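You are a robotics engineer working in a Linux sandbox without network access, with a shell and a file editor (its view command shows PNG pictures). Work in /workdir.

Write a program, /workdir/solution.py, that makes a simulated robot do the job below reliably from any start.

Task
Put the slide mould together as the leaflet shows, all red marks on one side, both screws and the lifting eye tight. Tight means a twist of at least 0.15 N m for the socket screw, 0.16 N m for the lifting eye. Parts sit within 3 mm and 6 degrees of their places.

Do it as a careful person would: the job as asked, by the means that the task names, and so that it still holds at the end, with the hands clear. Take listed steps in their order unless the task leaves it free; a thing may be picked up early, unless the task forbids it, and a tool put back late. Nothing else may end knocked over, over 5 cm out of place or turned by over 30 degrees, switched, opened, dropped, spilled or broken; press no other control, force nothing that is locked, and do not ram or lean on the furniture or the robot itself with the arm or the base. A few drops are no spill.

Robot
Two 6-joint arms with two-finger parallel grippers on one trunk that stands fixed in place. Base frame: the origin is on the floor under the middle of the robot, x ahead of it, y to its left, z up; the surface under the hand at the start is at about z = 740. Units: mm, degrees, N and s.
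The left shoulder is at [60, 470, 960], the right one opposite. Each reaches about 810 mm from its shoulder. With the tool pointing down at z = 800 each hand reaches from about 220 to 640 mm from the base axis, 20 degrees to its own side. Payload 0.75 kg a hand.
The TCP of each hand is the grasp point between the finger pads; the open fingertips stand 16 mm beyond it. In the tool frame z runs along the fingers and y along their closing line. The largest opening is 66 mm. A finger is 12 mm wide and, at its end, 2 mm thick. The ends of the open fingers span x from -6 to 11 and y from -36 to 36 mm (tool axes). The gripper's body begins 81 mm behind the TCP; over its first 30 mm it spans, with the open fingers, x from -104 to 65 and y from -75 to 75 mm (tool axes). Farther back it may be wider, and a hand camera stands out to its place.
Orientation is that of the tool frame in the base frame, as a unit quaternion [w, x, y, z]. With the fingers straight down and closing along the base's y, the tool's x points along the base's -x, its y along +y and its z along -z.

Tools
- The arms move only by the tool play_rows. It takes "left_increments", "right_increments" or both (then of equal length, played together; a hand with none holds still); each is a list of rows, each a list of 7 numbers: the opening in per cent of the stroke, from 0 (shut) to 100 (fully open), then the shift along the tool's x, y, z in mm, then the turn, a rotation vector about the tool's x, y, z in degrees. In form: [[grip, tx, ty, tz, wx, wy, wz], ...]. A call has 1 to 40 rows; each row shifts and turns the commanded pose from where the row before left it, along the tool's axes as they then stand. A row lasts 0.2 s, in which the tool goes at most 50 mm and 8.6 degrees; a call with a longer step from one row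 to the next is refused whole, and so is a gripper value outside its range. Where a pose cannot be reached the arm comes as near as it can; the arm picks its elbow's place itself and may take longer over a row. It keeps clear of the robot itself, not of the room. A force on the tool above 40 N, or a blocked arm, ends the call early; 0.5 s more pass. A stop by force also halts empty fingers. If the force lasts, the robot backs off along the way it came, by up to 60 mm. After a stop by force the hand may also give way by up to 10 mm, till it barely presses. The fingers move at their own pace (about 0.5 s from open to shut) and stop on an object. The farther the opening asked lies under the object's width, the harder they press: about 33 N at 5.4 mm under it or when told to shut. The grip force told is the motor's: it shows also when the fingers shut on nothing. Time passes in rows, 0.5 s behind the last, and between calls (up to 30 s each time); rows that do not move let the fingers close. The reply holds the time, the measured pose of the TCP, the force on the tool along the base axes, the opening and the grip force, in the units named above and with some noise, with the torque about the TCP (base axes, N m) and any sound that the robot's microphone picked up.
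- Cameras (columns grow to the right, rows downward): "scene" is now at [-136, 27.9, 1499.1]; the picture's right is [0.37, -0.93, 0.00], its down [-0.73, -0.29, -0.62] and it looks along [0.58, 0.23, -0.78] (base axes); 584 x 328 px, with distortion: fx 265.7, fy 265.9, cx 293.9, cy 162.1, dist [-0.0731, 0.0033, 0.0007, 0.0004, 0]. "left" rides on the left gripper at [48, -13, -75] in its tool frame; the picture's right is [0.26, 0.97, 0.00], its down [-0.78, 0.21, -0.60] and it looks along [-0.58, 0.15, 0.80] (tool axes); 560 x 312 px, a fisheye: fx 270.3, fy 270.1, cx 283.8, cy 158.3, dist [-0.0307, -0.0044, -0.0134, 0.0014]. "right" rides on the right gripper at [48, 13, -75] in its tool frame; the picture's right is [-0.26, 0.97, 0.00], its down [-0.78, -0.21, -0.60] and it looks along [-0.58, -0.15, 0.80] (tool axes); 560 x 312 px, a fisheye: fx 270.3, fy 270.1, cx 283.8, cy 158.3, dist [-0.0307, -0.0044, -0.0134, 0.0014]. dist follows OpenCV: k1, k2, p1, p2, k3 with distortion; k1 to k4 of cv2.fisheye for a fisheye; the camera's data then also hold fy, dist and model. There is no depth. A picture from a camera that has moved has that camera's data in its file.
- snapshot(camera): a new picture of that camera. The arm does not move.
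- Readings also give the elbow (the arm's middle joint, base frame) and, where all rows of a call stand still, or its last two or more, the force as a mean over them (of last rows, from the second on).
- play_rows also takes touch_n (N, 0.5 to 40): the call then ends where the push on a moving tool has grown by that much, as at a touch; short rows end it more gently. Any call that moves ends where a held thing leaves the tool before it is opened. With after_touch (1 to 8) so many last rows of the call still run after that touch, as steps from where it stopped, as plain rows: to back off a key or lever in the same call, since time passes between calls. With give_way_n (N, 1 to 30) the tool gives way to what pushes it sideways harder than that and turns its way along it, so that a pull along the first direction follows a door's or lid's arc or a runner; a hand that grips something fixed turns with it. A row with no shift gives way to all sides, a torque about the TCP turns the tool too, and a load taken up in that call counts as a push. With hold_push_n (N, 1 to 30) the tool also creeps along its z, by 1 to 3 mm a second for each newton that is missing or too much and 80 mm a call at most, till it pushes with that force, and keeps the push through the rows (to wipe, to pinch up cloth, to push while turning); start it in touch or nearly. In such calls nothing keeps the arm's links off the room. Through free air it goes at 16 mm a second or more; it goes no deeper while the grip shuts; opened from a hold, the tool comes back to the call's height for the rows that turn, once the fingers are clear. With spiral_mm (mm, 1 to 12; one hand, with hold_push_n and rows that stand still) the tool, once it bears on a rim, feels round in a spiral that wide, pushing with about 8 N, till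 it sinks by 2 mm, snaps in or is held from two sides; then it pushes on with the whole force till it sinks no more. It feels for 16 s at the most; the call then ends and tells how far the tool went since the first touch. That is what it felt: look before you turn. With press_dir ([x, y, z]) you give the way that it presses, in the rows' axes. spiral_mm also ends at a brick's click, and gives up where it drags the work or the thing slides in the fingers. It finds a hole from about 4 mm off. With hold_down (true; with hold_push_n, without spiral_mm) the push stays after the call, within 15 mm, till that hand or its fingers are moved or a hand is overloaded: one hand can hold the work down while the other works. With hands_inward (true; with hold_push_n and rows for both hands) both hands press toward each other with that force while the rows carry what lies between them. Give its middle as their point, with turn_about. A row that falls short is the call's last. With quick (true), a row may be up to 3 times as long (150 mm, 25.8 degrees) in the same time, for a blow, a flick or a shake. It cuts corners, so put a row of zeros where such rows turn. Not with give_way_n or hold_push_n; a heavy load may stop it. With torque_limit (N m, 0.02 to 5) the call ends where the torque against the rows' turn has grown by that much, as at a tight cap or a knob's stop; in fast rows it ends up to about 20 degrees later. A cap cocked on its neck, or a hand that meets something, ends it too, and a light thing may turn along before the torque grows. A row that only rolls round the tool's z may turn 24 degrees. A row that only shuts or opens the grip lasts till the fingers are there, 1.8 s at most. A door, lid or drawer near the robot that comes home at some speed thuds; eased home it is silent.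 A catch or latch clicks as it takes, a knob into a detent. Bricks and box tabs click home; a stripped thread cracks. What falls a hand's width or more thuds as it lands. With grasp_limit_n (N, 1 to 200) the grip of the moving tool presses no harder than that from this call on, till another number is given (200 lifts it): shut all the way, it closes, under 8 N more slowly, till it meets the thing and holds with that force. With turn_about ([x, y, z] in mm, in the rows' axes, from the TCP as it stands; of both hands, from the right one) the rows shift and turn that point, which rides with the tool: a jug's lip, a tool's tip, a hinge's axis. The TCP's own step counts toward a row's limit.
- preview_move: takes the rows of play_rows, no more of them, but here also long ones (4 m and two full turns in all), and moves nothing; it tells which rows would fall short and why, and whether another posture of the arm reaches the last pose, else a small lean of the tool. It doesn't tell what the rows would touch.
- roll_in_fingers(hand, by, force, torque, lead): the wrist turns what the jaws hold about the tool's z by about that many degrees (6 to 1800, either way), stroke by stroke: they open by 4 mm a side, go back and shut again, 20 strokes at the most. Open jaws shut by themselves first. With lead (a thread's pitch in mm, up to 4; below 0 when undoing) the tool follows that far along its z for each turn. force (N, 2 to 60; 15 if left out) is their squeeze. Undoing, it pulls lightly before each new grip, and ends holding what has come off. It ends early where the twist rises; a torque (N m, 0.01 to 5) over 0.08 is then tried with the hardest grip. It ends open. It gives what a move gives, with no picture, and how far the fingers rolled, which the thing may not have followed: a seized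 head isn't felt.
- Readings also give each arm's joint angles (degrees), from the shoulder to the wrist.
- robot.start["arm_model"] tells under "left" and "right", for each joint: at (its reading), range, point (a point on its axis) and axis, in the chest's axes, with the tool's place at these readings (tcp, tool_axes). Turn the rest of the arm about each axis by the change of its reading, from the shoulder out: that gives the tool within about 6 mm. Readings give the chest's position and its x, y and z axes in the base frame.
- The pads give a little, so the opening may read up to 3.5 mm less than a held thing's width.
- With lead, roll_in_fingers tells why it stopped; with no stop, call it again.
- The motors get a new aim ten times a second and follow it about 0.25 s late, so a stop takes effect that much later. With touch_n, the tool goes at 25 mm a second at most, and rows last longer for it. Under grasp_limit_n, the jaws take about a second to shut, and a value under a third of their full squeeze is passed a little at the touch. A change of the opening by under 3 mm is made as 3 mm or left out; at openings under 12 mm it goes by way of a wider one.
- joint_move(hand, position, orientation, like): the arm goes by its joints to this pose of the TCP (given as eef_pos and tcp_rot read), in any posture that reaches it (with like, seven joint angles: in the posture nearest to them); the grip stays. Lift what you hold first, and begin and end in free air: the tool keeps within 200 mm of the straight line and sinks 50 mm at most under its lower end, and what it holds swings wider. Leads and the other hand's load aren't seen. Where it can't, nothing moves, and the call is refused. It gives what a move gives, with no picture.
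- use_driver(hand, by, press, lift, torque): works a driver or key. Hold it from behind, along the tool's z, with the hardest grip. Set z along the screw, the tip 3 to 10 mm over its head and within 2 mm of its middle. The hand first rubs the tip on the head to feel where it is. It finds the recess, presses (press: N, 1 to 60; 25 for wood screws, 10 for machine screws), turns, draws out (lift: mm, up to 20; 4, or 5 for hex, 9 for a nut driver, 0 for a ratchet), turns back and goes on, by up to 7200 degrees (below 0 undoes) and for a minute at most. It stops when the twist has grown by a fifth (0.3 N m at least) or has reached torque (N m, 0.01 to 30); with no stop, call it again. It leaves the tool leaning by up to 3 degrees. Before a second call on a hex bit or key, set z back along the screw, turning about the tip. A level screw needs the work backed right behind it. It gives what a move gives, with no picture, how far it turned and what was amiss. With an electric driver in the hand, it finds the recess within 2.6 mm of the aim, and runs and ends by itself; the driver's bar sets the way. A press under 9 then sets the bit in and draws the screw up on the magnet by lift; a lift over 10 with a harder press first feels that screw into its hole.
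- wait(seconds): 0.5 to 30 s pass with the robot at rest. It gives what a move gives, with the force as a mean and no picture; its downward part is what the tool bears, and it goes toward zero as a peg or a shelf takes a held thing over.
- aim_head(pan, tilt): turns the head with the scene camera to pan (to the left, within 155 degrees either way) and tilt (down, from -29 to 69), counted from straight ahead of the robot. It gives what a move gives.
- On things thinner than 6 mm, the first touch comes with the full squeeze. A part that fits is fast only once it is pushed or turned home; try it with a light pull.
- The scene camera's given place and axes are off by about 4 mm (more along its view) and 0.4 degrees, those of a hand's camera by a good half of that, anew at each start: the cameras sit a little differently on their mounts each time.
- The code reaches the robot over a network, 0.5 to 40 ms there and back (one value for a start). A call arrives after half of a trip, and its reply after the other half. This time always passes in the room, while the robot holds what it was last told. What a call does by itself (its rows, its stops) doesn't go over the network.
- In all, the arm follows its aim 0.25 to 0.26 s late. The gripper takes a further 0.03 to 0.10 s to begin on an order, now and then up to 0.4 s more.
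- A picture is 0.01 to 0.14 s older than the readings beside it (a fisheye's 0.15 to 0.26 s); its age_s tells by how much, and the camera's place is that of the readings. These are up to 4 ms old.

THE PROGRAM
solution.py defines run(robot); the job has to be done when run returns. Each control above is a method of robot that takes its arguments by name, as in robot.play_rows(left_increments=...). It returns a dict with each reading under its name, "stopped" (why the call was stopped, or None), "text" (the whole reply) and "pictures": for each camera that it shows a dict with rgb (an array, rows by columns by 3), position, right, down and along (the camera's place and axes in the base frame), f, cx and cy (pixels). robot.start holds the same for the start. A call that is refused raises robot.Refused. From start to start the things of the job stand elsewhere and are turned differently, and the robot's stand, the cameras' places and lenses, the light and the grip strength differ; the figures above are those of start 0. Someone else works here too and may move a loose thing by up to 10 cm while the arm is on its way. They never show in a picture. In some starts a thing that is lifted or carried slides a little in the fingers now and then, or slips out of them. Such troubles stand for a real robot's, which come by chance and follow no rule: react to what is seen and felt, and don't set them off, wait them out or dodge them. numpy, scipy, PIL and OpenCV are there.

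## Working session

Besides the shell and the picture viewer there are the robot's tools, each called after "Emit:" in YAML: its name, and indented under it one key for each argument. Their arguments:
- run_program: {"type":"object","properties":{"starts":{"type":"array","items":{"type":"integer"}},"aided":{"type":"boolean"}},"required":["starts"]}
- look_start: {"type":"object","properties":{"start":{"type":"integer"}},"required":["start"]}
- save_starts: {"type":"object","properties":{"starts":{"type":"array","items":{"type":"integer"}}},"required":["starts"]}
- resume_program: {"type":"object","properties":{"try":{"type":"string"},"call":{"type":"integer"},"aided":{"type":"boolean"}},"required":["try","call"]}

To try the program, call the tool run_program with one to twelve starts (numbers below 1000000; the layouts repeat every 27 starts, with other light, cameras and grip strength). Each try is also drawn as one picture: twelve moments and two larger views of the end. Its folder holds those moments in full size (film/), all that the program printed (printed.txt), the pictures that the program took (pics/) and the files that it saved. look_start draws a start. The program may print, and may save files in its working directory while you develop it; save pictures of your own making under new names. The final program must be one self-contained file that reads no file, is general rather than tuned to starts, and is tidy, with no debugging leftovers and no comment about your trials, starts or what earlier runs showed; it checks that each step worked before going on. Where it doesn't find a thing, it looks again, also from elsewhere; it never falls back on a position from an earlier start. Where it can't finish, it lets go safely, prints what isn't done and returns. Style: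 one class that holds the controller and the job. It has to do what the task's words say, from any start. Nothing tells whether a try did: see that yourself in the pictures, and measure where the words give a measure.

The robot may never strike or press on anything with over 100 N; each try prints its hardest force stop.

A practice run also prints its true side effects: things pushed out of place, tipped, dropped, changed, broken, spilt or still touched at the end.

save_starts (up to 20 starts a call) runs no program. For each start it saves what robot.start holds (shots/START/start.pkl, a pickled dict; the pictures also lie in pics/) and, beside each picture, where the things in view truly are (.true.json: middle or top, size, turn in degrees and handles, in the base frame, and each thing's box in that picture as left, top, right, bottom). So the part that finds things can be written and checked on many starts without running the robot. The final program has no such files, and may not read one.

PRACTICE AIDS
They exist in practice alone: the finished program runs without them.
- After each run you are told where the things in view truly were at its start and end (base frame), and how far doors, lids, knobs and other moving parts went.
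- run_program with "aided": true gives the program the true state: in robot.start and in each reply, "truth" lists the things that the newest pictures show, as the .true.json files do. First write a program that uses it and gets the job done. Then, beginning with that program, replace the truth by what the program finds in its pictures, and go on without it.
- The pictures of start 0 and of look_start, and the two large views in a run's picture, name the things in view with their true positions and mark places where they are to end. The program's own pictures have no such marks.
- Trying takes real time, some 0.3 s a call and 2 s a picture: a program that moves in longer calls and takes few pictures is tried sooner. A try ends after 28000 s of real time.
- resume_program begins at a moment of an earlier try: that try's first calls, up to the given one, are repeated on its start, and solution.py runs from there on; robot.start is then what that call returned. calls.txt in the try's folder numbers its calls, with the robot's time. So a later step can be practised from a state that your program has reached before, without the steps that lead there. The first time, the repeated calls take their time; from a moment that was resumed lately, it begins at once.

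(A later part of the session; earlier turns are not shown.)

```bash
cd /workdir; cat dev/x_base.py; cat dev/lib.py dev/dbg.py dev/mk.sh
```

```text
import pickle,time
np.set_printoptions(precision=2,suppress=True,linewidth=170)
def pose_of(position, quaternion):
    return frame(position, Rotation.from_quat([*quaternion[1:], quaternion[0]]).as_matrix())
def between(a, b, share):
    return frame(a[:3, 3] + (b[:3, 3] - a[:3, 3]) * share, a[:3, :3] @ turn(step_between(a, b)[3:] * share))
NAMES={'mould base':'base','tread insert':'insert','last core':'core','parts rack':'rack','guide pin':'pin','socket screw':'screw','sprue bush':'bush','lifting eye':'eye'}
class X0:
    def __init__(s,robot):
        s.robot=robot;s.now=robot.start;s.log=[];s.out=open('out.txt','w');s.truth={};s.note(robot.start);s.things={}
        s.arms={h:Record(name=h,shoulder=np.array([60,470*k,960.]),sign=-k,offsets=np.zeros(6),grip=100,aim=None,mount=None,lag=np.zeros(6)) for h,k in (('left',1),('right',-1))}
        s.L,s.R=s.arms['left'],s.arms['right']
    def p(s,*a): print(*a,file=s.out,flush=True)
    def note(s,r):
        T={}
        for t in r.get('truth') or []: T.setdefault(NAMES.get(t['name'],t['name']),[]).append(t)
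        s.truth.update(T);s.T=T
    def tp(s,n,i=0):
        if n=='rack': return s.tp('size plug')@flat(-25,50,-22)
        t=s.truth[n][i];return flat(*t['centre'][:2],t['foot_top_z'][0],t['yaw'])
    def tt(s,*ns):
        for n in ns: s.p('   truth',n,[(t['centre'],t['yaw'],t['tilt'],t['foot_top_z']) for t in s.T.get(n,[])])
    def call(s,tool,**k):
        r=getattr(s.robot,tool)(**k);s.log.append((tool,k,r));s.note(r)
        if 'left_eef_pos' in r: s.now=r
        return r
    def extra(s,r):
        return [l for l in r['text'].split('\n') if not l.startswith(('left_','right_','time_s','chest','head pan')) and 'allow a turn' not in l]
    def read(s,a): return pose_of(s.now[a.name+'_eef_pos'],s.now[a.name+'_tcp_rot'])
    def angles(s,a):
        q=joints_for(a,s.read(a));return np.delete(s.now[a.name+'_joint angles'],2) if q is None else q
    def tool(s,a):
        q=s.angles(a);return pose_at(a,q+a.offsets)@inverse(pose_at(a,q))@s.read(a)
    def force(s,a): return np.array(s.now.get(a.name+'_mean force',s.now[a.name+'_ft_force']))
    def sync(s,a,q=None):
        q=s.angles(a) if q is None else q;P=pose_at(a,q);r=Rotation.from_matrix(P[:3,:3]).as_quat()
        s.call('joint_move',hand=a.name,position=P[:3,3].tolist(),orientation=[r[3],*r[:3].tolist()],like=np.insert(q,2,0).tolist());a.aim=P
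    def play(s,a,aims,grip=None,still=0,**o):
        if grip is not None: a.grip=grip
        rows=[]
        for P in aims:
            st=step_between(a.aim,P);n=int(np.ceil(max(np.linalg.norm(st[:3])/48,np.linalg.norm(st[3:])/8.4,1e-6)));A=a.aim
            for i in range(n):
                B=between(A,P,(i+1)/n);rows.append([a.grip,*step_between(a.aim,B).tolist()]);a.aim=B
        rows+=[[a.grip,0,0,0,0,0,0]]*still
        while rows:
            r=s.call('play_rows',**{a.name+'_increments':rows[:40]},**o);rows=rows[40:]
            if r['stopped'] or s.extra(r): s.p('  !',len(s.log),r['stopped'],s.extra(r))
            if r['stopped'] or 'out of reach' in r['text']: a.aim=s.read(a);break
        return r
    def cmd(s,a,P,lag=0):
        q=joints_for(a,P);assert q is not None,('reach',P);return pose_at(a,q-a.offsets-lag)
    def swing(s,a,P,**o):
        q0=joints_for(a,a.aim);q=joints_for(a,s.cmd(a,P));n=int(np.abs(q-q0).max()/5)+1
        return s.play(a,[pose_at(a,q0+(q-q0)*(i+1)/n) for i in range(n)],**o)
    def line(s,a,P,step=15,lag=0,**o):
        B=s.cmd(a,P,lag);st=step_between(a.aim,B);n=int(max(np.linalg.norm(st[:3])/step,np.linalg.norm(st[3:])/8))+1
        return s.play(a,[between(a.aim,B,(i+1)/n) for i in range(n)],**o)
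    def lagnow(s,a): return s.angles(a)-joints_for(a,a.aim)
    def err(s,a,P):
        T=s.tool(a);return np.r_[T[:3,3]-P[:3,3],turn_of(T[:3,:3]@P[:3,:3].T)]
    def travel(s,a,P,top=870,**o):
        T=s.tool(a)
        if T[2,3]<top-30: s.line(a,shifted(T,Z*(top-T[2,3])),30)
        s.swing(a,shifted(P,Z*max(0,top-P[2,3])),**o)
        if P[2,3]<top: s.line(a,P,25,**o)
    def descend(s,a,P,high=25,**o):
        s.line(a,shifted(P,Z*high));lag=s.lagnow(a);s.line(a,P,8,lag,**o);a.lag=s.lagnow(a);s.p('  desc',len(s.log),'err',s.err(a,P),'lag',a.lag,'F',s.force(a))
    def look(s,a):
        s.call('wait',seconds=.5)
        d=s.call('snapshot',camera=a.name)['pictures'][a.name];v=new_view(d);op=s.now[a.name+'_opening']
        if a.mount is None:
            v.pose=inverse(s.read(a))@v.pose;b=new_body(finger_shape(op),np.eye(4))
            sc=fit(v,[b],[2,2,3.5,.25,.25,.25],(16,12,9,6,4,3,2,1.5,1,1,.8,.8));a.mount=v.pose.copy();s.p('mount',sc,a.mount[:3,3])
        v.pose=s.tool(a)@a.mount;v.model=v.pose.copy();v.screens=screens_of(finger_shape(op),a.mount);s.log[-1][2]['cam']=(v.pose.copy(),a.mount,op);return v
    def viewpoint(s,a,point,dist,tilt=0,roll=0):
        R=turn(Z*heading(point-a.shoulder))@turn(-Y*tilt)@DOWN@turn(Z*roll);k=-13 if a.name=='left' else 13
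        return frame(point-R@(np.array([48,k,-75.])+unit(np.array([-.58,-.15*k/13,.8]))*dist),R)
    def sight(s,v,shape,pose,reach=25,yaws=np.arange(-6,7,2.),spread=(8,8,8,3,3,3),others=()):
        best=None;p0=v.model;v.pose=p0.copy();b=new_body(shape,pose);B=[b,*others]
        for c in search(v,b,B,reach,yaws,6):
            v.pose=pose@inverse(c)@p0
            sc=fit(v,B,spread,(6,5,4,3,3,2,2,1.5,1,1,.8,.8),pivot=inverse(v.pose)@pose)
            if best is None or sc>best[0]: best=(sc,v.pose.copy())
        v.pose=p0.copy();return best[0],p0@inverse(best[1])@pose
    def calibrate(s,a,name,dist=250):
        O=[];P0=s.tp(name);P=P0;x=np.zeros(9)
        for tilt,roll in ((-10,0),(0,-70),(15,0),(0,70),(5,150),(-20,0)):
            V=s.viewpoint(a,P[:3,3],dist,tilt,roll)
            if joints_for(a,V,15) is None: continue
            s.travel(a,V);v=s.look(a);sc,seen=s.sight(v,SHAPES[name],P,35 if not O else 15)
            if sc>.5: O.append((s.angles(a),s.read(a),inverse(s.tool(a))@seen))
            def res(x):
                Q=moved(P0,np.r_[x[6:8],0,0,0,x[8]])
                return np.concatenate([step_between(Q,pose_at(a,q+x[:6])@inverse(pose_at(a,q))@rd@rel)/[.6,.6,.6,.15,.15,.15] for q,rd,rel in O]+[x/[3,3,3,3,3,3,2,2,1]])
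            r=least_squares(res,x);x=r.x;a.offsets=x[:6];P=moved(P0,np.r_[x[6:8],0,0,0,x[8]]);s.p('cal',round(sc,2),x,'rms',np.std(r.fun).round(2))
        s.things[name]=P
    def find(s,a,name,pose=None,dist=200,tilt=0,roll=0,reach=15,move=True,**k):
        P=s.tp(name) if pose is None else pose
        if move: s.travel(a,s.viewpoint(a,P[:3,3],dist,tilt,roll))
        sc,Q=s.sight(s.look(a),SHAPES[name],P,reach,spread=(4,4,1.5,.3,.3,2),**k);s.p('find',len(s.log),name,round(sc,2),step_between(P,Q));s.things[name]=flat(*Q[:2,3],P[2,3],yaw_of(Q));return s.things[name]
    def grasp(s,a,point,yaw=None,tilt=0):
        yaw=heading(point-a.shoulder) if yaw is None else yaw
        R=turn(Z*yaw)@turn(-Y*tilt)@DOWN;return frame(point-R@[3.5,0,0],R)
    def shut(s,a,grip=0,**o):
        s.play(a,[],grip=grip,still=1,**o);s.play(a,[],still=2);s.p('  grip',len(s.log),s.now[a.name+'_opening'],s.now[a.name+'_gripper_force'],'F',s.force(a))
    def inhand(s,a,v,name,spread=(3,1,2,1,4,2),widths=(14,10,7,5,4,3,2,1.5,1,.8,.8)):
        p0=v.pose;v.pose=a.mount.copy();b=new_body(SHAPES[name],a.hold,spread);sc=fit(v,[b],widths=widths);v.pose=p0
        s.p('inhand',len(s.log),name,round(sc,2),b.seen,step_between(a.hold,b.pose));a.hold=b.pose
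        v.screens=v.screens+screens_of(b.shape,inverse(a.hold)@a.mount)
    def base(s,a,v,names=(('base',0),),reach=6):
        P=s.things['base'];sh=new_shape();O=[new_body(SHAPES[n],P@(frame((0,0,z)) if np.isscalar(z) else z)) for n,z in names]
        p0=v.pose.copy();sc=fit(v,O,(3,3,1.5,.3,.3,1),(8,6,5,4,3,2,1.5,1,.8,.8),pivot=inverse(v.pose)@P);Q=p0@inverse(v.pose)@P;v.pose=p0
        s.p('base',len(s.log),round(sc,2),[b.seen for b in O],step_between(P,Q));s.things['base']=flat(*Q[:2,3],TABLE,yaw_of(Q));return Q
    def perr(s,a,P):
        e=step_between(P,s.tool(a)@a.hold);return e
    def rack(s,a,at=(0,0,30),dist=230,tilt=0,roll=0):
        P=s.things['rack'];s.travel(a,s.viewpoint(a,carry(P,at),dist,tilt,roll),grip=100);return s.find(a,'rack',P,move=False,reach=8)
    def near(s,n,p):
        s.p('   truth',n,[(t['centre'],t['tilt'],t['foot_top_z']) for t in s.T.get(n,[]) if np.linalg.norm(np.array(t['centre'][:2])-p[:2])<40])
    def down(s,a,G,high=40,**o):
        s.line(a,shifted(G,Z*high),still=1,**o);s.line(a,shifted(G,Z*high*.45),8,s.lagnow(a)*[1,0,0,1,0,1]+[0,-.5,0,0,0,0]);lag=s.lagnow(a);s.line(a,G,6,lag)
        s.p('  down',len(s.log),'err',s.err(a,G),'lag',lag,s.lagnow(a),'F',s.force(a))
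    def up(s,a,h,**o):
        T=s.tool(a);lag=s.lagnow(a);lag[1]=1.8;lag[4]=-.3;s.line(a,shifted(T,Z*h),8,lag,**o);s.p('  up',len(s.log),'err',s.err(a,shifted(T,Z*h)),'lag',s.lagnow(a),'F',s.force(a))
    def pick(s,a,name,P,tip,width,yaw=None,tilt=0,lift=60,touch=0):
        G=s.grasp(a,P[:3,3],yaw,tilt);G=shifted(G,Z*tip-G[:3,2]*16);g=(width+14)/.66
        s.travel(a,shifted(G,Z*60),grip=g);s.down(a,shifted(G,Z*touch));s.look(a)
        if touch: s.press(a,3,spiral=0,n=5)
        s.shut(a);a.hold=inverse(s.tool(a))@P;a.hold[1,3]-=carry(a.hold,(0,0,tip))[1];s.up(a,lift);v=s.look(a);s.inhand(a,v,name,(2,2,2,3,3,0));s.near(name,P[:3,3]);s.p('   hold',a.hold[:3,3],s.now[a.name+'_opening'])
    def press(s,a,f,spiral=4,n=10,**o):
        d=(a.aim[:3,:3].T@-Z).tolist();T=s.tool(a);t=s.now['time_s']
        r=s.play(a,[],still=n,hold_push_n=f,press_dir=d,**({'spiral_mm':spiral} if spiral else {}),**o);s.p('  press',len(s.log),s.err(a,T),s.force(a),round(r['time_s']-t,1),s.tool(a)[2,3].round(1))
        if not r['stopped']: s.p('   lag',s.lagnow(a))
    def bring(s,a,P,gap=5,yaw=None):
        T=s.tool(a)@a.hold;dy=heading(P[:3,3]-a.shoulder)-heading(T[:3,3]-a.shoulder) if yaw is None else yaw
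        P=flat(*P[:3,3],yaw_of(T)+dy);G=P@inverse(a.hold);s.travel(a,shifted(G,Z*60));s.down(a,shifted(G,Z*gap));s.p('perr',s.perr(a,P));return P
    def release(s,a,g=60,h=70):
        s.play(a,[],grip=g,still=3);s.sync(a);s.look(a);s.up(a,h)
    def glide(s,a,path,learn=True,**o):
        if not hasattr(a,'w'):
            a.w=np.array([[0,0,-.15,0],[.15,.15,-.4,-.09],[.1,.05,-.3,-.05],[0,0,-.3,0],[0,0,-.32,0],[0,0,-.3,0]]);a.C=np.tile(np.diag([.3,.05,.15,.03])**2,(6,1,1))
        here=s.angles(a);lag=here-joints_for(a,a.aim);aims=[];run=np.zeros(6)
        for q in path:
            q=q-a.offsets;ch=q-here;run=np.where(ch*run>=0,run+ch,ch)
            lag=lag+((lag_terms(a,q,np.sign(ch))*a.w).sum(1)-lag)*(1-np.exp(-np.abs(ch)/.2));aims.append(pose_at(a,q-lag));here=q
        r=s.play(a,aims,**o)
        if learn and not r['stopped'] and 'out of reach' not in r['text']:
            F=lag_terms(a,here,np.sign(run));e=s.lagnow(a)-(F*a.w).sum(1);a.C[:,0,0]+=.08**2
            for j in np.flatnonzero(np.abs(run)>.8):
                k=a.C[j]@F[j]/(F[j]@a.C[j]@F[j]+.2**2);a.w[j]+=k*e[j];a.C[j]-=np.outer(k,F[j]@a.C[j])
        return r
    def line(s,a,P,step=15,lag=0,**o):
        T=s.tool(a);st=step_between(T,P);n=int(max(np.linalg.norm(st[:3])/step,np.linalg.norm(st[3:])/8))+1
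        return s.glide(a,[joints_for(a,between(T,P,(i+1)/n)) for i in range(n)],**o)
    def swing(s,a,P,**o):
        q0=s.angles(a)+a.offsets;q=joints_for(a,P);assert q is not None,('reach',P);n=int(np.abs(q-q0).max()/5)+1
        return s.glide(a,[q0+(q-q0)*(i+1)/n for i in range(n)],**o)
    def down(s,a,G,high=40,**o):
        s.line(a,shifted(G,Z*18),10,**o);e=s.err(a,shifted(G,Z*18));s.line(a,G,6)
        s.p('  down',len(s.log),'err',e[:3],s.err(a,G),'F',s.force(a))
    def up(s,a,h,**o):
        T=s.tool(a);s.line(a,shifted(T,Z*10),4,learn=False,**o);e=s.err(a,shifted(T,Z*10));s.line(a,shifted(T,Z*h),8);s.p('  up',len(s.log),'err',e,s.err(a,shifted(T,Z*h))[:3],'F',s.force(a))
    def begin(s):
        for a in (s.L,s.R): s.sync(a);s.swing(a,frame((250,-600*a.sign,1050),DOWN))
        s.call('aim_head',pan=5,tilt=55);s.call('snapshot',camera='scene')
    def save(s):
        pickle.dump((s.robot.start,s.log),open('log.pkl','wb'));pickle.dump(({h:vars(a) for h,a in s.arms.items()},s.things,s.truth),open('state.pkl','wb'))
    def restore(s,blob):
        import base64
        A,s.things,s.truth=pickle.loads(base64.b64decode(blob))
        for h in A: vars(s.arms[h]).update(A[h])
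def run(robot):
    s=X0(robot)
    try: job(s)
    except Exception:
        import traceback;s.p(traceback.format_exc())
    finally: s.save()
import glob,pickle,sys,time
for f in sorted(glob.glob('src/[a-e]_*.py'))+['dev/dbg.py']: exec(compile(open(f).read(),f,'exec'))
RUNS=sorted(glob.glob('runs/02[56]_*')+['runs/024_start19','runs/024_start48','runs/023_start13'],key=lambda r:int(r.split('start')[1])%27)
NAMES={'mould base':'base','tread insert':'insert','last core':'core','parts rack':'rack','guide pin':'pin','socket screw':'screw','sprue bush':'bush','lifting eye':'eye'}
TRUTH={n:{NAMES.get(k,k):v for k,v in T.items()} for n,T in (lambda t:t.items() if hasattr(t,'items') else enumerate(t))(pickle.load(open('dev/truth.pkl','rb'))) }
def tpose(t): return flat(*t['centre'][:2],t['foot_top_z'][0],t['yaw'])
def survey(i):
    st,log=pickle.load(open(RUNS[i]+'/log.pkl','rb'));S=None;H=[];last=st
    for n,k,r in log:
        if 'left_eef_pos' in r: last=r
        if n!='snapshot': continue
        v=new_view(r['pictures'][k['camera']]);v.truth={};v.hand=k['camera'];v.rep=last
        for t in r['truth']: v.truth.setdefault(NAMES.get(t['name'],t['name']),[]).append(t)
        if k['camera']=='scene': S=S or v
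        elif 'cam' in r:
            v.pose,v.mount,op=r['cam'];v.screens=[new_body(finger_shape(op),inverse(v.mount))];v.target=r.get('target');H.append(v)
    return S,H
import pickle,sys,glob
np.set_printoptions(precision=2,suppress=True,linewidth=170)
def draw(v,bodies,s=2,gamma=0.8,crop=None,others=(),tinted=False):
    im=cv2.resize((255*(v.data['rgb']/255.)**gamma).astype(np.uint8),None,fx=s,fy=s,interpolation=cv2.INTER_CUBIC)
    for b in bodies:
        e=visible(v,b,list(bodies)+list(others))
        if not len(e): continue
        _,px,n=trace(v,b.pose,e); o,st=match(v.tint_slopes if tinted else v.slopes,px,n,e[:,6],.8)
        for p,oo,ss in zip(px,o,st):
            cv2.circle(im,tuple(np.round(((p+.5)*s-.5)*16).astype(int)),12 if s<3 else 18,(0,255,0) if abs(oo)<1 and ss>.15 else (255,0,255),-1,cv2.LINE_AA,4)
    if crop is not None:
        c=project(v,carry(inverse(v.pose),crop[0])); im=cv2.getRectSubPix(im,(int(crop[1]*s),int(crop[2]*s)),tuple(map(float,(c+.5)*s)))
    return np.ascontiguousarray(im[::-1,::-1]) if v.fisheye else im
def sheet(ims,cols,name='v/a.png',labels=None):
    ims=[i.copy() for i in ims]
    for i,l in zip(ims,labels or []): cv2.putText(i,str(l),(3,14),0,.5,(255,255,0),1)
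    while len(ims)%cols: ims.append(np.zeros_like(ims[0]))
    cv2.imwrite(name,np.vstack([np.hstack(ims[i:i+cols]) for i in range(0,len(ims),cols)])[...,::-1])
def readpose(rep,h): return pose_of(rep[h+'_eef_pos'],rep[h+'_tcp_rot'])
def wrap(a): return (a+180)%360-180
#!/bin/bash
# mk.sh experiment.py [run whose state to restore]
cd /workdir; cat src/[a-d]_*.py dev/x_base.py $1 > solution.py
[ -n "$2" ] && echo "BLOB='$(base64 -w0 $2/state.pkl)'" >> solution.py
python3 -c "import ast;ast.parse(open('solution.py').read())"
```

```bash
cd /workdir; cat dev/p1.py dev/p3.py dev/p4.py dev/t13.py dev/t14.py dev/t15.py; ls runs | tail -40
```

```text
exec(open('dev/lib.py').read())
I=np.eye(4);LY=frame((0,0,8),turn(X*101))@frame((0,0,-26))
COL={'base':'dark','cavity plate':'light','top plate':'light','insert':'light','core':'yellow','bush':'dark','eye':'grey','pin':'grey','screw':'dark','washer':'grey','size plug':'yellow','date plug':'red'}
M={k:marks_of(SHAPES[k],c,LY if k=='eye' else I) for k,c in COL.items()}
for k,h in (('base',25),('cavity plate',26),('top plate',12)): M[k].append(('red',.3,np.c_[np.linspace(-76,-44,8),np.full(8,-54),np.full(8,h)]))
RACK=[('pin',(x,50,4)) for x in (-75,-25,25,75)]+[('screw',(x,0,4)) for x in (-75,-25)]+[('washer',(x,-52,30)) for x in (-75,-25)]+[('size plug',(25,-50,22)),('date plug',(75,-50,22))]
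M['rack']=[]
for k,p in RACK:
    for c,w,P in marks_of(SHAPES[k],COL[k],frame(p)): M['rack'].append((c,w*{'pin':.05,'washer':.1,'screw':.2}.get(k,.25),P[P[:,2]>22][:10]))
if __name__=='__main__':
  for i in range(27):
    v,H=survey(i);T=TRUTH[i];known=[];s='%2d'%i;t=time.time()
    for k in ('base','top plate','cavity plate','core','rack','insert','bush','eye'):
        if k=='insert':
            B=[new_body(SHAPES[n],tpose(T[n][0])) for n in ('base','top plate','cavity plate','core')];f=fit(v,B,v.pose,(6,6,8,.5,.5,.5),12);v.pose=v.pose@inverse(f.pose)@v.pose
            K=tpose(T['size plug'][0])@flat(-25,50,-22);known=B+[new_body(SHAPES['rack'],K)]+[new_body(SHAPES[n],K@frame(p)) for n,p in RACK]
        rest=LY if k=='eye' else I
        C=spot(v,M[k],(170,760,-420,660),[0] if k=='bush' else range(0,360,15 if k=='eye' else 5),2. if k in('bush','eye') else 3.,known,3);best=None
        for sc,P in C:
            B=[new_body(SHAPES[k],P@rest)]+([new_body(SHAPES[n],P@frame(p)) for n,p in RACK] if k=='rack' else [])
            f=fit(v,B,P,(5,5,5*(k not in('insert','bush','eye')),0,0,4),8,known,k=='eye')
            if best is None or sc+f.score>best[0]+best[1]: best=(sc,f.score,f.pose,[new_body(b.shape,f.pose@inverse(P)@b.pose) for b in B])
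        known+=best[3];tt=T.get(k)
        if k=='rack': K=tpose(T['size plug'][0])@flat(-25,50,-22);tt=[dict(centre=K[:3,3],yaw=yaw_of(K))]
        s+='|%s %2d %2d'%(k[:2],best[0]*100,best[1]*100)
        if tt: s+=' %d %d'%(np.linalg.norm(best[2][:2,3]-tt[0]['centre'][:2]),0 if k=='bush' else wrap(yaw_of(best[2])-tt[0]['yaw']))
        else: s+='   ?    ?'
    print(s,'%.0fs'%(time.time()-t))
exec(open('dev/p1.py').read().split("if __name")[0])
out={};t0=time.time();bad=[]
for i in range(27):
    S,H=survey(i);s='%2d'%i
    for j,v in enumerate(H):
        if not v.target or v.target[0] in('bush','eye'): continue
        k,P0=v.target;P0=flat(*P0[:2,3],TABLE,yaw_of(P0));x,y=P0[:2,3];y0=yaw_of(P0);best=None
        C=spot(v,M[k],(x-45,x+45,y-45,y+45),y0+np.arange(-9,10,3),3.,[],2)
        for sc,P in C[:2]:
          for dz in (0,-14,14):
            ray=v.pose[:3,3]-P[:3,3];Q=shifted(P,ray/ray[2]*dz)
            B=[new_body(SHAPES[k],Q)]+([new_body(SHAPES[n],Q@frame(p)) for n,p in RACK] if k=='rack' else [])
            f=fit(v,B,Q,(12,12,12,4,4,4),10)
            if best is None or f.score>best[1].score+.02: best=(sc,f,dz)
            if best[1].score>.68: break
          if best[1].score>.68: break
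        out[i,j]=(k,v.hand,best[1]);s+='|%s %2d %2d %d'%(k[:2],best[0]*100,best[1].score*100,best[2])
        if best[1].score<.55: P=best[1].pose;bad.append((draw(v,[new_body(SHAPES[k],P)],1),'%d %d %s'%(i,j,k)))
    print(s)
print(time.time()-t0,len(bad));sheet([b[0] for b in bad[:12]],3,labels=[b[1] for b in bad[:12]])
pickle.dump(out,open('/tmp/sights.pkl','wb'))
exec(open('dev/lib.py').read())
arms=[new_arm('left',1),new_arm('right',-1)]
def world(i):
    T=TRUTH[i];W={}
    for k in ('base','top plate','cavity plate','core','insert','bush'): W[k]=[flat(*T[k][0]['centre'][:2],TABLE,T[k][0]['yaw'])]
    W['eye']=[flat(*T['eye'][0]['centre'][:2],TABLE,T['eye'][0]['yaw'])@KINDS['eye'].rests[0]]
    K=tpose(T['size plug'][0])@flat(-25,50,-22);W['rack']=[K]
    for n,p in RACKED: W.setdefault(n,[]).append(K@frame(p))
    return [Record(name=k,shape=SHAPES[k],pose=P,done=False) for k,L in W.items() for P in L]
maps=[]
for i in map(int,sys.argv[1:] or range(27)):
    W=world(i);v,H=survey(i);B=[b for b in W if b.name in('base','top plate','cavity plate','core')];f=fit(v,B,v.pose,(6,6,8,.5,.5,.5),12);v.pose=v.pose@inverse(f.pose)@v.pose
    wide,strange=table_map(v,W);wall=back_wall(wide);base=W[0];s='%2d '%i;t=time.time()
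    for name,seat in STEPS:
        part=next(b for b in W if b.name==name and not b.done);kind=KINDS[name];s+=' |'+name[:2];on=None
        for hop in range(6):
            room=new_room([b for b in W if b is not part],wall,strange)
            if not maps or maps[-1][0]!=i: maps.append((i,room))
            goal=base.pose@seat.place
            st=[new_station(spins_of(part.pose) if kind.round else [part.pose],on)]+table_stations(kind,arms,room,kind.rests[:1])
            if name=='eye': st+=[new_station([P],EYE_STAND) for P in spins_of(base.pose@EYE_STAND.place)]
            st.append(new_station(spins_of(goal) if seat.spins else [goal],seat))
            r=best_route(kind,arms,room,st,set())
            if r is None: s+=' NONE';part.pose=goal;break
            s+=' %s%d'%(r.arm.name[0].upper(),angle_between((r.start@r.grasp.pose)[:3,2],-Z))+('(%d)'%r.cost if hop==0 else '');part.pose=r.end;on=r.seat
            if r.seat is seat: break
        part.done=True
    print(s,'%ds'%(time.time()-t),flush=True)
sheet([np.dstack([np.clip((r.near-740)*2,0,255),np.clip(r.free*2,0,255),np.clip((r.near-740)*8,0,255)]).astype(np.uint8)[::-2,::-2] for i,r in maps[:16]],4,labels=[m[0] for m in maps])
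def tinted(v):
    w=Record(**vars(v));f=cv2.GaussianBlur(v.rgb.astype(np.float32),(0,0),.7);lev=(np.log((f[...,0]+10)/(f[...,2]+10))*120)[...,None].repeat(3,2)
    w.slopes=[cv2.Sobel(lev, cv2.CV_32F, 1 - i, i, scale=0.125) for i in (0, 1)];w.maps=None;return w
def about(T,c,ang,dz=0): return flat(c[0],c[1],dz,ang)@flat(-c[0],-c[1],0)@T
def stroke(s,a,T,c,a0,a1,dz0=0,dz1=0,step=8,**o):
    n=int(abs(a1-a0)/step)+1
    return s.glide(a,[joints_for(a,about(T,c,a0+(a1-a0)*(i+1)/n,dz0+(dz1-dz0)*(i+1)/n)) for i in range(n)],learn=False,**o)
def tr(s,n,p): return [(t['centre'],t['yaw'],t['tilt'],t['foot_top_z']) for t in s.T.get(n,[]) if np.linalg.norm(np.array(t['centre'][:2])-p[:2])<60]
def screwtest(s):
    R=s.R;s.calibrate(R,'base');s.things['rack']=s.tp('rack');K=s.rack(R)
    s.pick(R,'screw',K@frame((-75,0,4)),45.5,13)
    H=s.things['base']@frame((0,-46,24));T=s.tool(R)@R.hold;H=flat(*H[:3,3],yaw_of(T)+heading(H[:3,3]-R.shoulder)-heading(T[:3,3]-R.shoulder)+70)
    G=H@inverse(R.hold);s.travel(R,shifted(G,Z*40),top=890);s.down(R,shifted(G,Z*20))
    v=s.look(R);s.inhand(R,v,'screw',(2,2,2,3,3,0));B=s.base(R,v);H=flat(*carry(B,(0,-46,24)),yaw_of(H));G=H@inverse(R.hold)
    s.line(R,shifted(G,Z*4),4);s.p(s.perr(R,H));s.line(R,shifted(G,Z*-3),2,learn=False);s.p(s.perr(R,H),s.force(R),s.angles(R));s.look(R);s.p(tr(s,'screw',H[:3,3]))
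    c=H[:3,3];z=0
    for i in range(6):
        t=s.now['time_s'];r=stroke(s,R,G,c,0,-180,z-(3 if i==0 else 1),z-(3 if i==0 else 1.6),torque_limit=.25);s.p('stroke',i,r['stopped'],s.err(R,about(G,c,-180)),s.force(R),r['right_torque'],r['right_opening']);z=s.tool(R)[2,3]-G[2,3]
        s.look(R);s.p(tr(s,'screw',c));s.play(R,[],grip=36,still=2);stroke(s,R,G,c,-180,0,z,z);s.look(R);s.p('  back',s.err(R,G),tr(s,'screw',c));s.shut(R);s.p('  t',s.now['time_s']-t)
    for i in range(5):
        t=s.now['time_s'];r=s.call('roll_in_fingers',hand='right',by=900,force=15,torque=.25,lead=1.25)
        s.p(len(s.log),r['stopped'],s.extra(r),r['time_s']-t,s.angles(R),s.tool(R)[:3,3],s.force(R),r['right_torque'],r['right_opening']);s.look(R);s.p(tr(s,'screw',c))
        if r['stopped']: break
def lying(x,y,yaw): return flat(x,y,748,yaw)@frame(axes=turn(X*101))@frame((0,0,-26))
def findeye(s,a,E,tilt=0,roll=0,dist=170):
    s.travel(a,s.viewpoint(a,carry(E,(0,0,26)),dist,tilt,roll),grip=100);v=tinted(s.look(a));best=None
    for dx in range(-9,10,3):
      for dy in range(-9,10,3):
        b=new_body(SHAPES['eye'],shifted(E,np.array([dx,dy,0])),(4,.5,4,1,6,1));sc=fit(v,[b],widths=(5,4,3,2,1.5,1,.8))
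        if best is None or sc>best[0]: best=(sc,b.pose)
    s.p('eye',len(s.log),best[0],step_between(E,best[1]),s.T.get('eye'));return best[1]
def eyegrasp(E,lean):
    R=E[:3,:3]@turn(X*lean)@np.array([[0,1,0],[1,0,0],[0,0,-1.]]);return frame(carry(E,(0,0,33))-R@[3.5,0,10],R)
def eyetest(s):
    L=s.L;s.calibrate(L,'top plate');s.call('snapshot',camera='scene');t=s.truth['eye'][0];E=lying(*t['centre'][:2],t['yaw'])
    E=findeye(s,L,E,25)
    def best(E,leans):
        for lean in leans:
            for flip in (0,180):
                G=eyegrasp(E,lean);c=carry(G,(3.5,0,0));R=G[:3,:3]@turn(Z*flip);G=frame(c-R@[3.5,0,0],R)
                if joints_for(L,shifted(G,Z*50),5) is not None and joints_for(L,G,5) is not None: s.p('lean',lean,flip,G[:3,2],G[:3,0]);return G
    def take(G,E):
        G=shifted(G,Z*(742-carry(G,[(-1.5,0,16),(8.7,0,16)])[:,2].min()))
        s.travel(L,shifted(G,Z*50),grip=80);s.down(L,G);s.look(L);s.shut(L);L.hold=inverse(s.tool(L))@E;s.up(L,70);v=s.look(L);s.inhand(L,tinted(v),'eye',(2,2,2,5,3,3));s.p(s.T.get('eye'))
    G=best(E,sorted(range(-140,-50,5),key=lambda l:abs(l+101)));take(G,E)
    c=np.array([420,200,0]);E2=lying(420,200,heading(c-L.shoulder)-90);G=E2@inverse(L.hold);s.p(joints_for(L,G))
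    s.travel(L,shifted(G,Z*50));s.down(L,G);s.release(L,80)
    E=findeye(s,L,E2);findeye(s,L,E,0,80);findeye(s,L,E,0,-80)
    G=eyegrasp(E,-61);s.p(G[:3,2],G[:3,0])
    if G[2,0]<0: G=moved(G,[7,0,0,0,0,180])
    take(G,E)
    P=s.find(L,'top plate',s.things['top plate'],dist=240,reach=12) if 0 else s.things['top plate']
    for hole in ((0,-46),(0,46)):
      for yaw in range(0,360,10):
        H=P@flat(*hole,1,yaw);G=H@inverse(L.hold);q=joints_for(L,G,10)
        if q is not None and joints_for(L,shifted(G,Z*70),10) is not None: s.p(hole,yaw,q,inverse(P)[:3,:3]@G[:3,2])
    best=max(((G[:3,2]@P[:3,1]*-np.sign(hole[1]),H) for hole in ((0,-46),(0,46)) for yaw in range(0,360,10) for H in [P@flat(*hole,1,yaw)] for G in [H@inverse(L.hold)] if joints_for(L,G,10) is not None and joints_for(L,shifted(G,Z*70),10) is not None),key=lambda x:x[0])
    H=best[1];G=H@inverse(L.hold);s.p('park',best[0],G[:3,2],G[:3,0]);s.travel(L,shifted(G,Z*70),top=850);v=s.look(L);s.inhand(L,tinted(v),'eye',(2,2,2,5,3,3));G=H@inverse(L.hold)
    s.down(L,shifted(G,Z*14));s.p(s.perr(L,H));s.look(L);s.line(L,shifted(G,Z*-2),3,learn=False);s.p(s.perr(L,H),s.force(L));s.look(L)
    if s.perr(L,H)[2]>5: s.press(L,5);s.p(s.perr(L,H))
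    s.release(L,80,50);s.look(L);s.p(s.T.get('eye'))
    E=findeye(s,L,H)
    G=s.grasp(L,carry(E,(0,0,28+16)),yaw_of(E));
    if joints_for(L,G) is None or abs(joints_for(L,G)[5])>90: G=s.grasp(L,carry(E,(0,0,28+16)),yaw_of(E)+180)
    s.travel(L,shifted(G,Z*50),grip=50);s.down(L,G);s.shut(L);L.hold=inverse(s.tool(L))@E;s.up(L,60);v=s.look(L);s.inhand(L,tinted(v),'eye',(2,2,2,5,3,3));s.p(s.T.get('eye'))
    H=flat(*carry(P,(85,0,11)),yaw_of(E));G=H@inverse(L.hold);q=joints_for(L,G);G=about(G,H[:3,3],-wrap(-150-q[5])*-L.sign*-1);H=G@L.hold;s.p(joints_for(L,G))
    s.travel(L,shifted(G,Z*40));s.down(L,shifted(G,Z*4));s.look(L);s.line(L,shifted(G,Z*-3),2,learn=False);s.p(s.perr(L,H),s.force(L));s.look(L);s.p(s.T.get('eye'))
    for i in range(5):
        t=s.now['time_s'];r=s.call('roll_in_fingers',hand='left',by=900,force=15,torque=.25,lead=1.25)
        s.p(len(s.log),r['stopped'],s.extra(r),r['time_s']-t,s.angles(L),s.tool(L)[:3,3],s.force(L),r['left_torque'],r['left_opening']);s.look(L);s.p(s.T.get('eye'))
        if r['stopped']: break
def job(s):
    s.begin()
    (screwtest if s.truth['base'][0]['centre'][1]<60 else eyetest)(s)
def job(s):
    s.begin()
    for a,names in ((s.L,('top plate','cavity plate','base','core')),(s.R,('rack','core','base'))):
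        for name in names:
            for tilt,roll,dist in ((-10,0,250),(0,-70,230),(15,0,260),(0,70,230),(5,150,250),(-25,0,230),(30,0,240)):
                P=s.tp(name);V=s.viewpoint(a,P[:3,3],dist,tilt,roll)
                if joints_for(a,V,15) is None or joints_for(a,shifted(V,Z*max(0,870-V[2,3])),15) is None or V[0,3]<240 or V[2,3]<850: continue
                s.travel(a,V);v=s.look(a);s.log[-1][2]['target']=(name,s.tp(name))
        s.swing(a,frame((250,-600*a.sign,1050),DOWN))
def job(s):
    s.begin()
    for a,plan in ((s.L,(('base',0,0),('base',0,-70),('base',0,70),('top plate',0,0),('cavity plate',-15,0),('top plate',15,60))),(s.R,(('rack',0,0),('rack',0,70),('rack',-15,-70),('core',-10,0),('base',20,0),('bush',0,0),('eye',0,0)))):
        for name,tilt0,roll in plan:
            if name not in s.truth: continue
            P=s.tp(name)
            for tilt in (0,10,-10,20,-20,30,40):
                V=s.viewpoint(a,P[:3,3],260 if name not in('bush','eye') else 200,tilt0+tilt,roll);V=shifted(V,Z*max(0,885-V[2,3]))
                if joints_for(a,V,15) is not None and 250<V[0,3]<620 and joints_for(a,V)[4]>20: s.swing(a,V);s.look(a);s.log[-1][2]['target']=(name,s.tp(name));break
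        s.swing(a,frame((250,-600*a.sign,1050),DOWN))
    s.call('aim_head',pan=150,tilt=-20)
    for a in (s.L,s.R): s.swing(a,frame((100,-900*a.sign,1200),turn(Z*-85*a.sign)@turn(-Y*60)@DOWN))
015_start2
015_start5
016_start13
017_start13
018_start13
018_start2
019_start13
019_start2
020_start13
021_start13
022_start13
023_start11
023_start13
024_start11
024_start19
024_start48
025_start27
025_start28
025_start29
025_start30
025_start31
025_start32
025_start33
025_start34
025_start35
025_start36
025_start37
025_start38
026_start39
026_start41
026_start42
026_start43
026_start44
026_start45
026_start47
026_start49
026_start50
026_start51
026_start52
026_start53
```

View /workdir/start0/pics/000_scene.png

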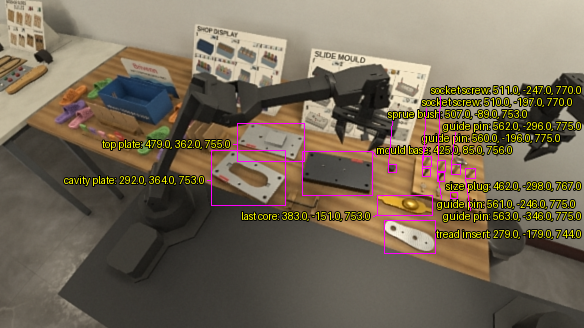

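```bash
cd /workdir; for i in 8 9 10 11 12; do echo "#### t$i"; cat dev/t$i.py; done; cat dev/tr.py dev/mont.py
```

```text
#### t8
def job(s):
    L,R=s.L,s.R
    s.begin();s.calibrate(L,'top plate');C=s.tp('cavity plate')
    for x,tip in ((-2,1.5),(-12,1.5)):
        C=s.find(L,'cavity plate',C,dist=240,reach=20,tilt=-10)
        side=1 if carry(C,(0,44,0))[0]>C[0,3] else -1
        y=side*(60+27+x*.14)/2
        G=s.grasp(L,carry(C,(x,y,tip+16.8)),yaw_of(C),0)
        s.travel(L,shifted(G,Z*50),grip=80);s.down(L,G);s.shut(L);L.hold=inverse(s.tool(L))@C;H0=L.hold.copy()
        for h in (8,8,8,8,20,30):
            r=s.line(L,shifted(G,Z*(s.tool(L)[2,3]-G[2,3]+h)),4);s.p('  lift',s.err(L,G),s.force(L),s.now['left_torque'],s.now['left_opening'],[(t['tilt'],t['foot_top_z'][0]) for t in s.T.get('cavity plate',[])])
            if r['stopped']: break
        else:
            for k in range(2):
                v=s.look(L);s.inhand(L,v,'cavity plate',(2,2,4,6,6,2),(30,20,14,10,7,5,4,3,2,1.5,1,.8));s.p('    total',step_between(H0,L.hold),s.now['left_opening'],s.lagnow(L));s.call('wait',seconds=8)
            s.line(L,shifted(G,Z*10),8);s.press(L,3,0,8)
        s.release(L,80);C=s.tp('cavity plate')
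#### t9
def droop(s,a,H0,piv,side):
    v=s.look(a);v.pose=a.mount.copy();best=None
    for roll in (3,9):
        for pitch in (-20,-12,-6,0,6,12,20):
            b=new_body(SHAPES['cavity plate'],H0@piv@frame(axes=turn([side*roll,pitch,0]))@inverse(piv),(4,4,4,5,5,5));sc=fit(v,[b],widths=(14,10,7,5,4,3,2,1.5,1,.8))
            if best is None or sc>best[0]: best=(sc,b.pose)
    a.hold=best[1];P=s.tool(a)@a.hold;s.p('   droop',round(best[0],2),step_between(H0@piv,a.hold@piv),'tilt',round(angle_between(P[:3,2],Z),1),s.now['left_opening'])
    return P
def job(s):
    L,R=s.L,s.R
    s.begin();s.calibrate(L,'top plate');C=s.tp('cavity plate');C0=C
    for x,flip in ((3,0),(7,0),(11,0),(3,180)):
        C=s.find(L,'cavity plate',C,dist=240,reach=20,tilt=-10)
        side=1 if carry(C,(0,44,0))[0]>C[0,3] else -1
        y=side*(60+27+x*.14)/2
        G=s.grasp(L,carry(C,(x,y,1.5+16.8)),yaw_of(C)+flip,0)
        s.travel(L,shifted(G,Z*50),grip=80);s.down(L,G);s.shut(L);L.hold=inverse(s.tool(L))@C;H0=L.hold.copy();s.p('x',x,flip,inverse(H0)[:3,3])
        r=s.line(L,shifted(G,Z*70),5)
        if not r['stopped']:
            for k in range(3):
                P=droop(s,L,H0,frame((x,y,13)),side);s.line(L,shifted(C0,Z*(50 if k<2 else 10))@inverse(L.hold),5)
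            s.line(L,shifted(C0,Z*-2)@inverse(L.hold),4)
        s.release(L,80);C=s.tp('cavity plate')
#### t10
exec_src=None
def droop(s,a,H0,piv,side):
    v=s.look(a);v.pose=a.mount.copy();best=None
    for roll in (3,9):
        for pitch in (-12,-6,0,6,12):
            b=new_body(SHAPES['cavity plate'],H0@piv@frame(axes=turn([side*roll,pitch,0]))@inverse(piv),(4,4,4,5,5,5));sc=fit(v,[b],widths=(14,10,7,5,4,3,2,1.5,1,.8))
            if best is None or sc>best[0]: best=(sc,b.pose)
    a.hold=best[1];P=s.tool(a)@a.hold;s.p('   droop',round(best[0],2),step_between(H0@piv,a.hold@piv),'tilt',round(angle_between(P[:3,2],Z),1),s.now['left_opening'])
def over(s,a,name,z,stack):
    P=s.things['base']@frame((0,0,z));G=P@inverse(a.hold);back=unit(G[:3,0]*[1,1,0])
    s.travel(a,shifted(G,Z*(75-z+25)+back*100),top=860)
    v=s.look(a);s.inhand(a,v,name,(2,2,2,2,2,2));B=s.base(a,v,stack);P=B@frame((0,0,z));G=P@inverse(a.hold)
    s.line(a,shifted(G,Z*(75-z+25)),12);s.line(a,shifted(G,Z*(52-z+25)),6);s.p('perr',s.perr(a,P))
    v=s.look(a);s.inhand(a,v,name,(2,2,2,2,2,2));s.tt(name,'base');keep=s.things['base'];s.base(a,v,stack);s.things['base']=keep;G=P@inverse(a.hold)
    for h in (40,30,20,10):
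        h=h-z+25
        if h<0: break
        s.line(a,shifted(G,Z*h),4,learn=False);s.p('perr',s.perr(a,P),s.force(a))
    s.press(a,4,0,8);s.p('perr',s.perr(a,P),s.force(a));s.look(a);s.tt(name,'base');s.release(a,100 if z>30 else 75);s.look(a);s.tt(name,'base')
def job(s):
    L,R=s.L,s.R;s.restore(BLOB);s.sync(L)
    s.line(L,s.things['top plate']@inverse(L.hold),8);s.release(L,100)
    s.find(L,'base',flat(402,25,740,-96),dist=250,reach=10)
    C=s.find(L,'cavity plate',flat(295,443,740,-81),dist=240,reach=12);x=3.5;side=-1;y=side*43.7
    G=s.grasp(L,carry(C,(x,y,1.5+16.8)),yaw_of(C),0)
    s.travel(L,shifted(G,Z*50),grip=80);s.down(L,G);s.shut(L);L.hold=inverse(s.tool(L))@C;H0=L.hold.copy();s.line(L,shifted(G,Z*70),5)
    droop(s,L,H0,frame((x,y,13)),side);s.line(L,shifted(C,Z*90)@inverse(L.hold))
    pins=[('pin',frame((100,y,5))) for y in (43,-43)]
    over(s,L,'cavity plate',25,[('base',0),('insert',25)]+pins)
    s.base(L,s.look(L),[('base',0),('cavity plate',25)])
    C=s.find(L,'top plate',s.things['top plate'],dist=240,reach=12)
    G=s.grasp(L,carry(C,(3,0,13.5+16.8)),yaw_of(C)+180,0)
    s.travel(L,shifted(G,Z*50),grip=100);s.down(L,G);s.shut(L);L.hold=inverse(s.tool(L))@C;s.up(L,90)
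    v=s.look(L);s.inhand(L,v,'top plate',(2,2,2,4,4,2))
    over(s,L,'top plate',51,[('base',0),('cavity plate',25)]+pins)
    s.travel(L,frame((250,600,1000),DOWN))
#### t11
def align(s,a,name,P,gap,stack,spread=(2,2,2,3,3,0),rnd=True):
    rel=inverse(s.things['base'])@P
    v=s.look(a);s.inhand(a,v,name,spread);B=s.base(a,v,stack);P=B@rel
    if rnd: P=P@flat(0,0,0,yaw_of(inverse(P)@s.tool(a)@a.hold))
    s.p('perr',s.perr(a,P));s.line(a,shifted(P@inverse(a.hold),Z*gap),5);s.p('perr',s.perr(a,P));return P
def job(s):
    L,R=s.L,s.R;s.restore(BLOB);s.sync(R)
    pins=[('pin',frame((100,y,5))) for y in (43,-43)];st=[('base',0),('cavity plate',25)]+pins
    C=s.find(R,'core',flat(383,-214,740,88),dist=230,reach=12)
    G=s.grasp(R,carry(C,(0,0,3+16)),yaw_of(C),0);s.p(joints_for(R,G))
    s.travel(R,shifted(G,Z*50),grip=90);s.down(R,G);s.shut(R);R.hold=inverse(s.tool(R))@C;s.up(R,90)
    v=s.look(R);s.inhand(R,v,'core',(2,2,2,4,4,2));s.tt('core')
    P=s.things['base']@frame((0,0,42));G=P@inverse(R.hold);s.p(joints_for(R,shifted(G,Z*60)))
    s.travel(R,shifted(G,Z*60),top=860);s.down(R,shifted(G,Z*30))
    P=align(s,R,'core',P,12,st,(2,2,2,2,2,2),False);s.tt('core')
    s.press(R,4,0,8);s.p('perr',s.perr(R,P));s.look(R);s.tt('core');s.release(R,70);s.look(R);s.tt('core')
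    s.travel(R,frame((250,-500,950),DOWN))
    a=L;name='top plate';s.sync(L);s.line(L,shifted(s.tool(L),Z*20))
    P=s.things['base']@frame((0,0,51));G=P@inverse(a.hold);side=unit(a.shoulder-G[:3,3])*[1,1,0]
    s.travel(a,shifted(G,Z*55+side*60),top=860)
    v=s.look(a);s.inhand(a,v,name,(2,2,2,2,2,2));keep=s.things['base'];B=s.base(a,v,st+[('core',42)]);s.things['base']=keep
    s.line(a,shifted(G,Z*45),12);s.line(a,shifted(G,Z*26),6);s.p('perr',s.perr(a,P));s.look(a)
    for h in (16,8):
        s.line(a,shifted(G,Z*h),4,learn=False);s.p('perr',s.perr(a,P),s.force(a))
    s.press(a,4,0,8);s.p('perr',s.perr(a,P),s.force(a));s.look(a);s.tt(name,'base');s.release(a,100);s.look(a);s.tt(name,'base')
    s.travel(L,frame((250,500,950),DOWN))
    st=[('base',0),('cavity plate',25),('top plate',51)]+pins
    s.travel(R,s.viewpoint(R,carry(s.things['base'],(0,0,60)),220));s.base(R,s.look(R),st)
    W=s.find(R,'washer',flat(297,-330,740),dist=170,reach=10,yaws=[0])
    s.pick(R,'washer',W,0,16,touch=3)
    H=s.things['base']@frame((0,-46,63));s.p('hole',H[:3,3])
    G=s.grasp(R,H[:3,3],yaw_of(H)+90);T=s.tool(R)@R.hold;H=flat(*H[:3,3],yaw_of(T)+wrap(yaw_of(G)-yaw_of(s.tool(R))));G=H@inverse(R.hold)
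    s.travel(R,shifted(G,Z*60));s.down(R,shifted(G,Z*25));H=align(s,R,'washer',H,4,st);s.press(R,3,0,6);s.look(R);s.release(R,36);s.look(R);s.near('washer',H[:3,3])
    W=s.find(R,'screw',flat(297,-250,740),dist=200,reach=10,yaws=[0])
    s.pick(R,'screw',W,46,13)
    H=s.things['base']@frame((0,-46,65));G=s.grasp(R,H[:3,3],yaw_of(H)+90);T=s.tool(R)@R.hold;H=flat(*H[:3,3],yaw_of(T)+wrap(yaw_of(G)-yaw_of(s.tool(R))));G=H@inverse(R.hold)
    s.travel(R,shifted(G,Z*40),top=890);s.down(R,shifted(G,Z*18));H=align(s,R,'screw',H,4,st);s.press(R,5,0,20);s.look(R);s.near('screw',H[:3,3]);s.near('washer',H[:3,3])
#### t12
def job(s):
    L,R=s.L,s.R;s.restore(BLOB);H=s.things['base']@frame((0,-46,65))
    s.p(s.angles(R),s.tool(R))
    for i in range(5):
        t=s.now['time_s'];r=s.call('roll_in_fingers',hand='right',by=900,force=15,torque=.25,lead=1.25)
        s.p(len(s.log),r['stopped'],s.extra(r),r['time_s']-t,s.angles(R),s.tool(R)[:3,3],s.force(R),r['right_torque'],r['right_opening']);s.look(R);s.near('screw',H[:3,3])
        if r['stopped']: break
    s.sync(R);s.up(R,60);s.look(R);s.near('screw',H[:3,3]);s.near('washer',H[:3,3])
import pickle,sys,numpy as np
st,log=pickle.load(open(sys.argv[1]+'/log.pkl','rb'));lo,hi=(int(sys.argv[3]),int(sys.argv[4])) if len(sys.argv)>3 else (0,1e9)
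last={}
for i,(n,k,r) in enumerate(log,1):
    if not lo<=i<=hi: continue
    for nm in sys.argv[2].split(','):
        T=[(tuple(int(c) for c in t['centre']),int(t['yaw']),t['tilt']) for t in r.get('truth') or [] if nm in t['name']]
        last.setdefault(nm,set());T=[t for t in T if t not in last[nm]];last[nm].update(T)
        if T: print(i,n,nm,T)
import sys,cv2,numpy as np
# usage: mont.py out cols scale rot files...
out,cols,sc,rot=sys.argv[1],int(sys.argv[2]),float(sys.argv[3]),int(sys.argv[4]); fs=sys.argv[5:]
ims=[]
for f in fs:
    im=cv2.imread(f)
    if rot and 'scene' not in f: im=im[::-1,::-1].copy()
    im=cv2.resize(im,(int(560*sc),int(312*sc)),interpolation=cv2.INTER_CUBIC if sc>=1 else cv2.INTER_AREA)
    cv2.putText(im,f.split('/')[-1][:-4],(3,14),0,0.5,(0,255,255),1)
    ims.append(im)
while len(ims)%cols: ims.append(np.zeros_like(ims[0]))
cv2.imwrite(out,np.vstack([np.hstack(ims[i:i+cols]) for i in range(0,len(ims),cols)]))
```

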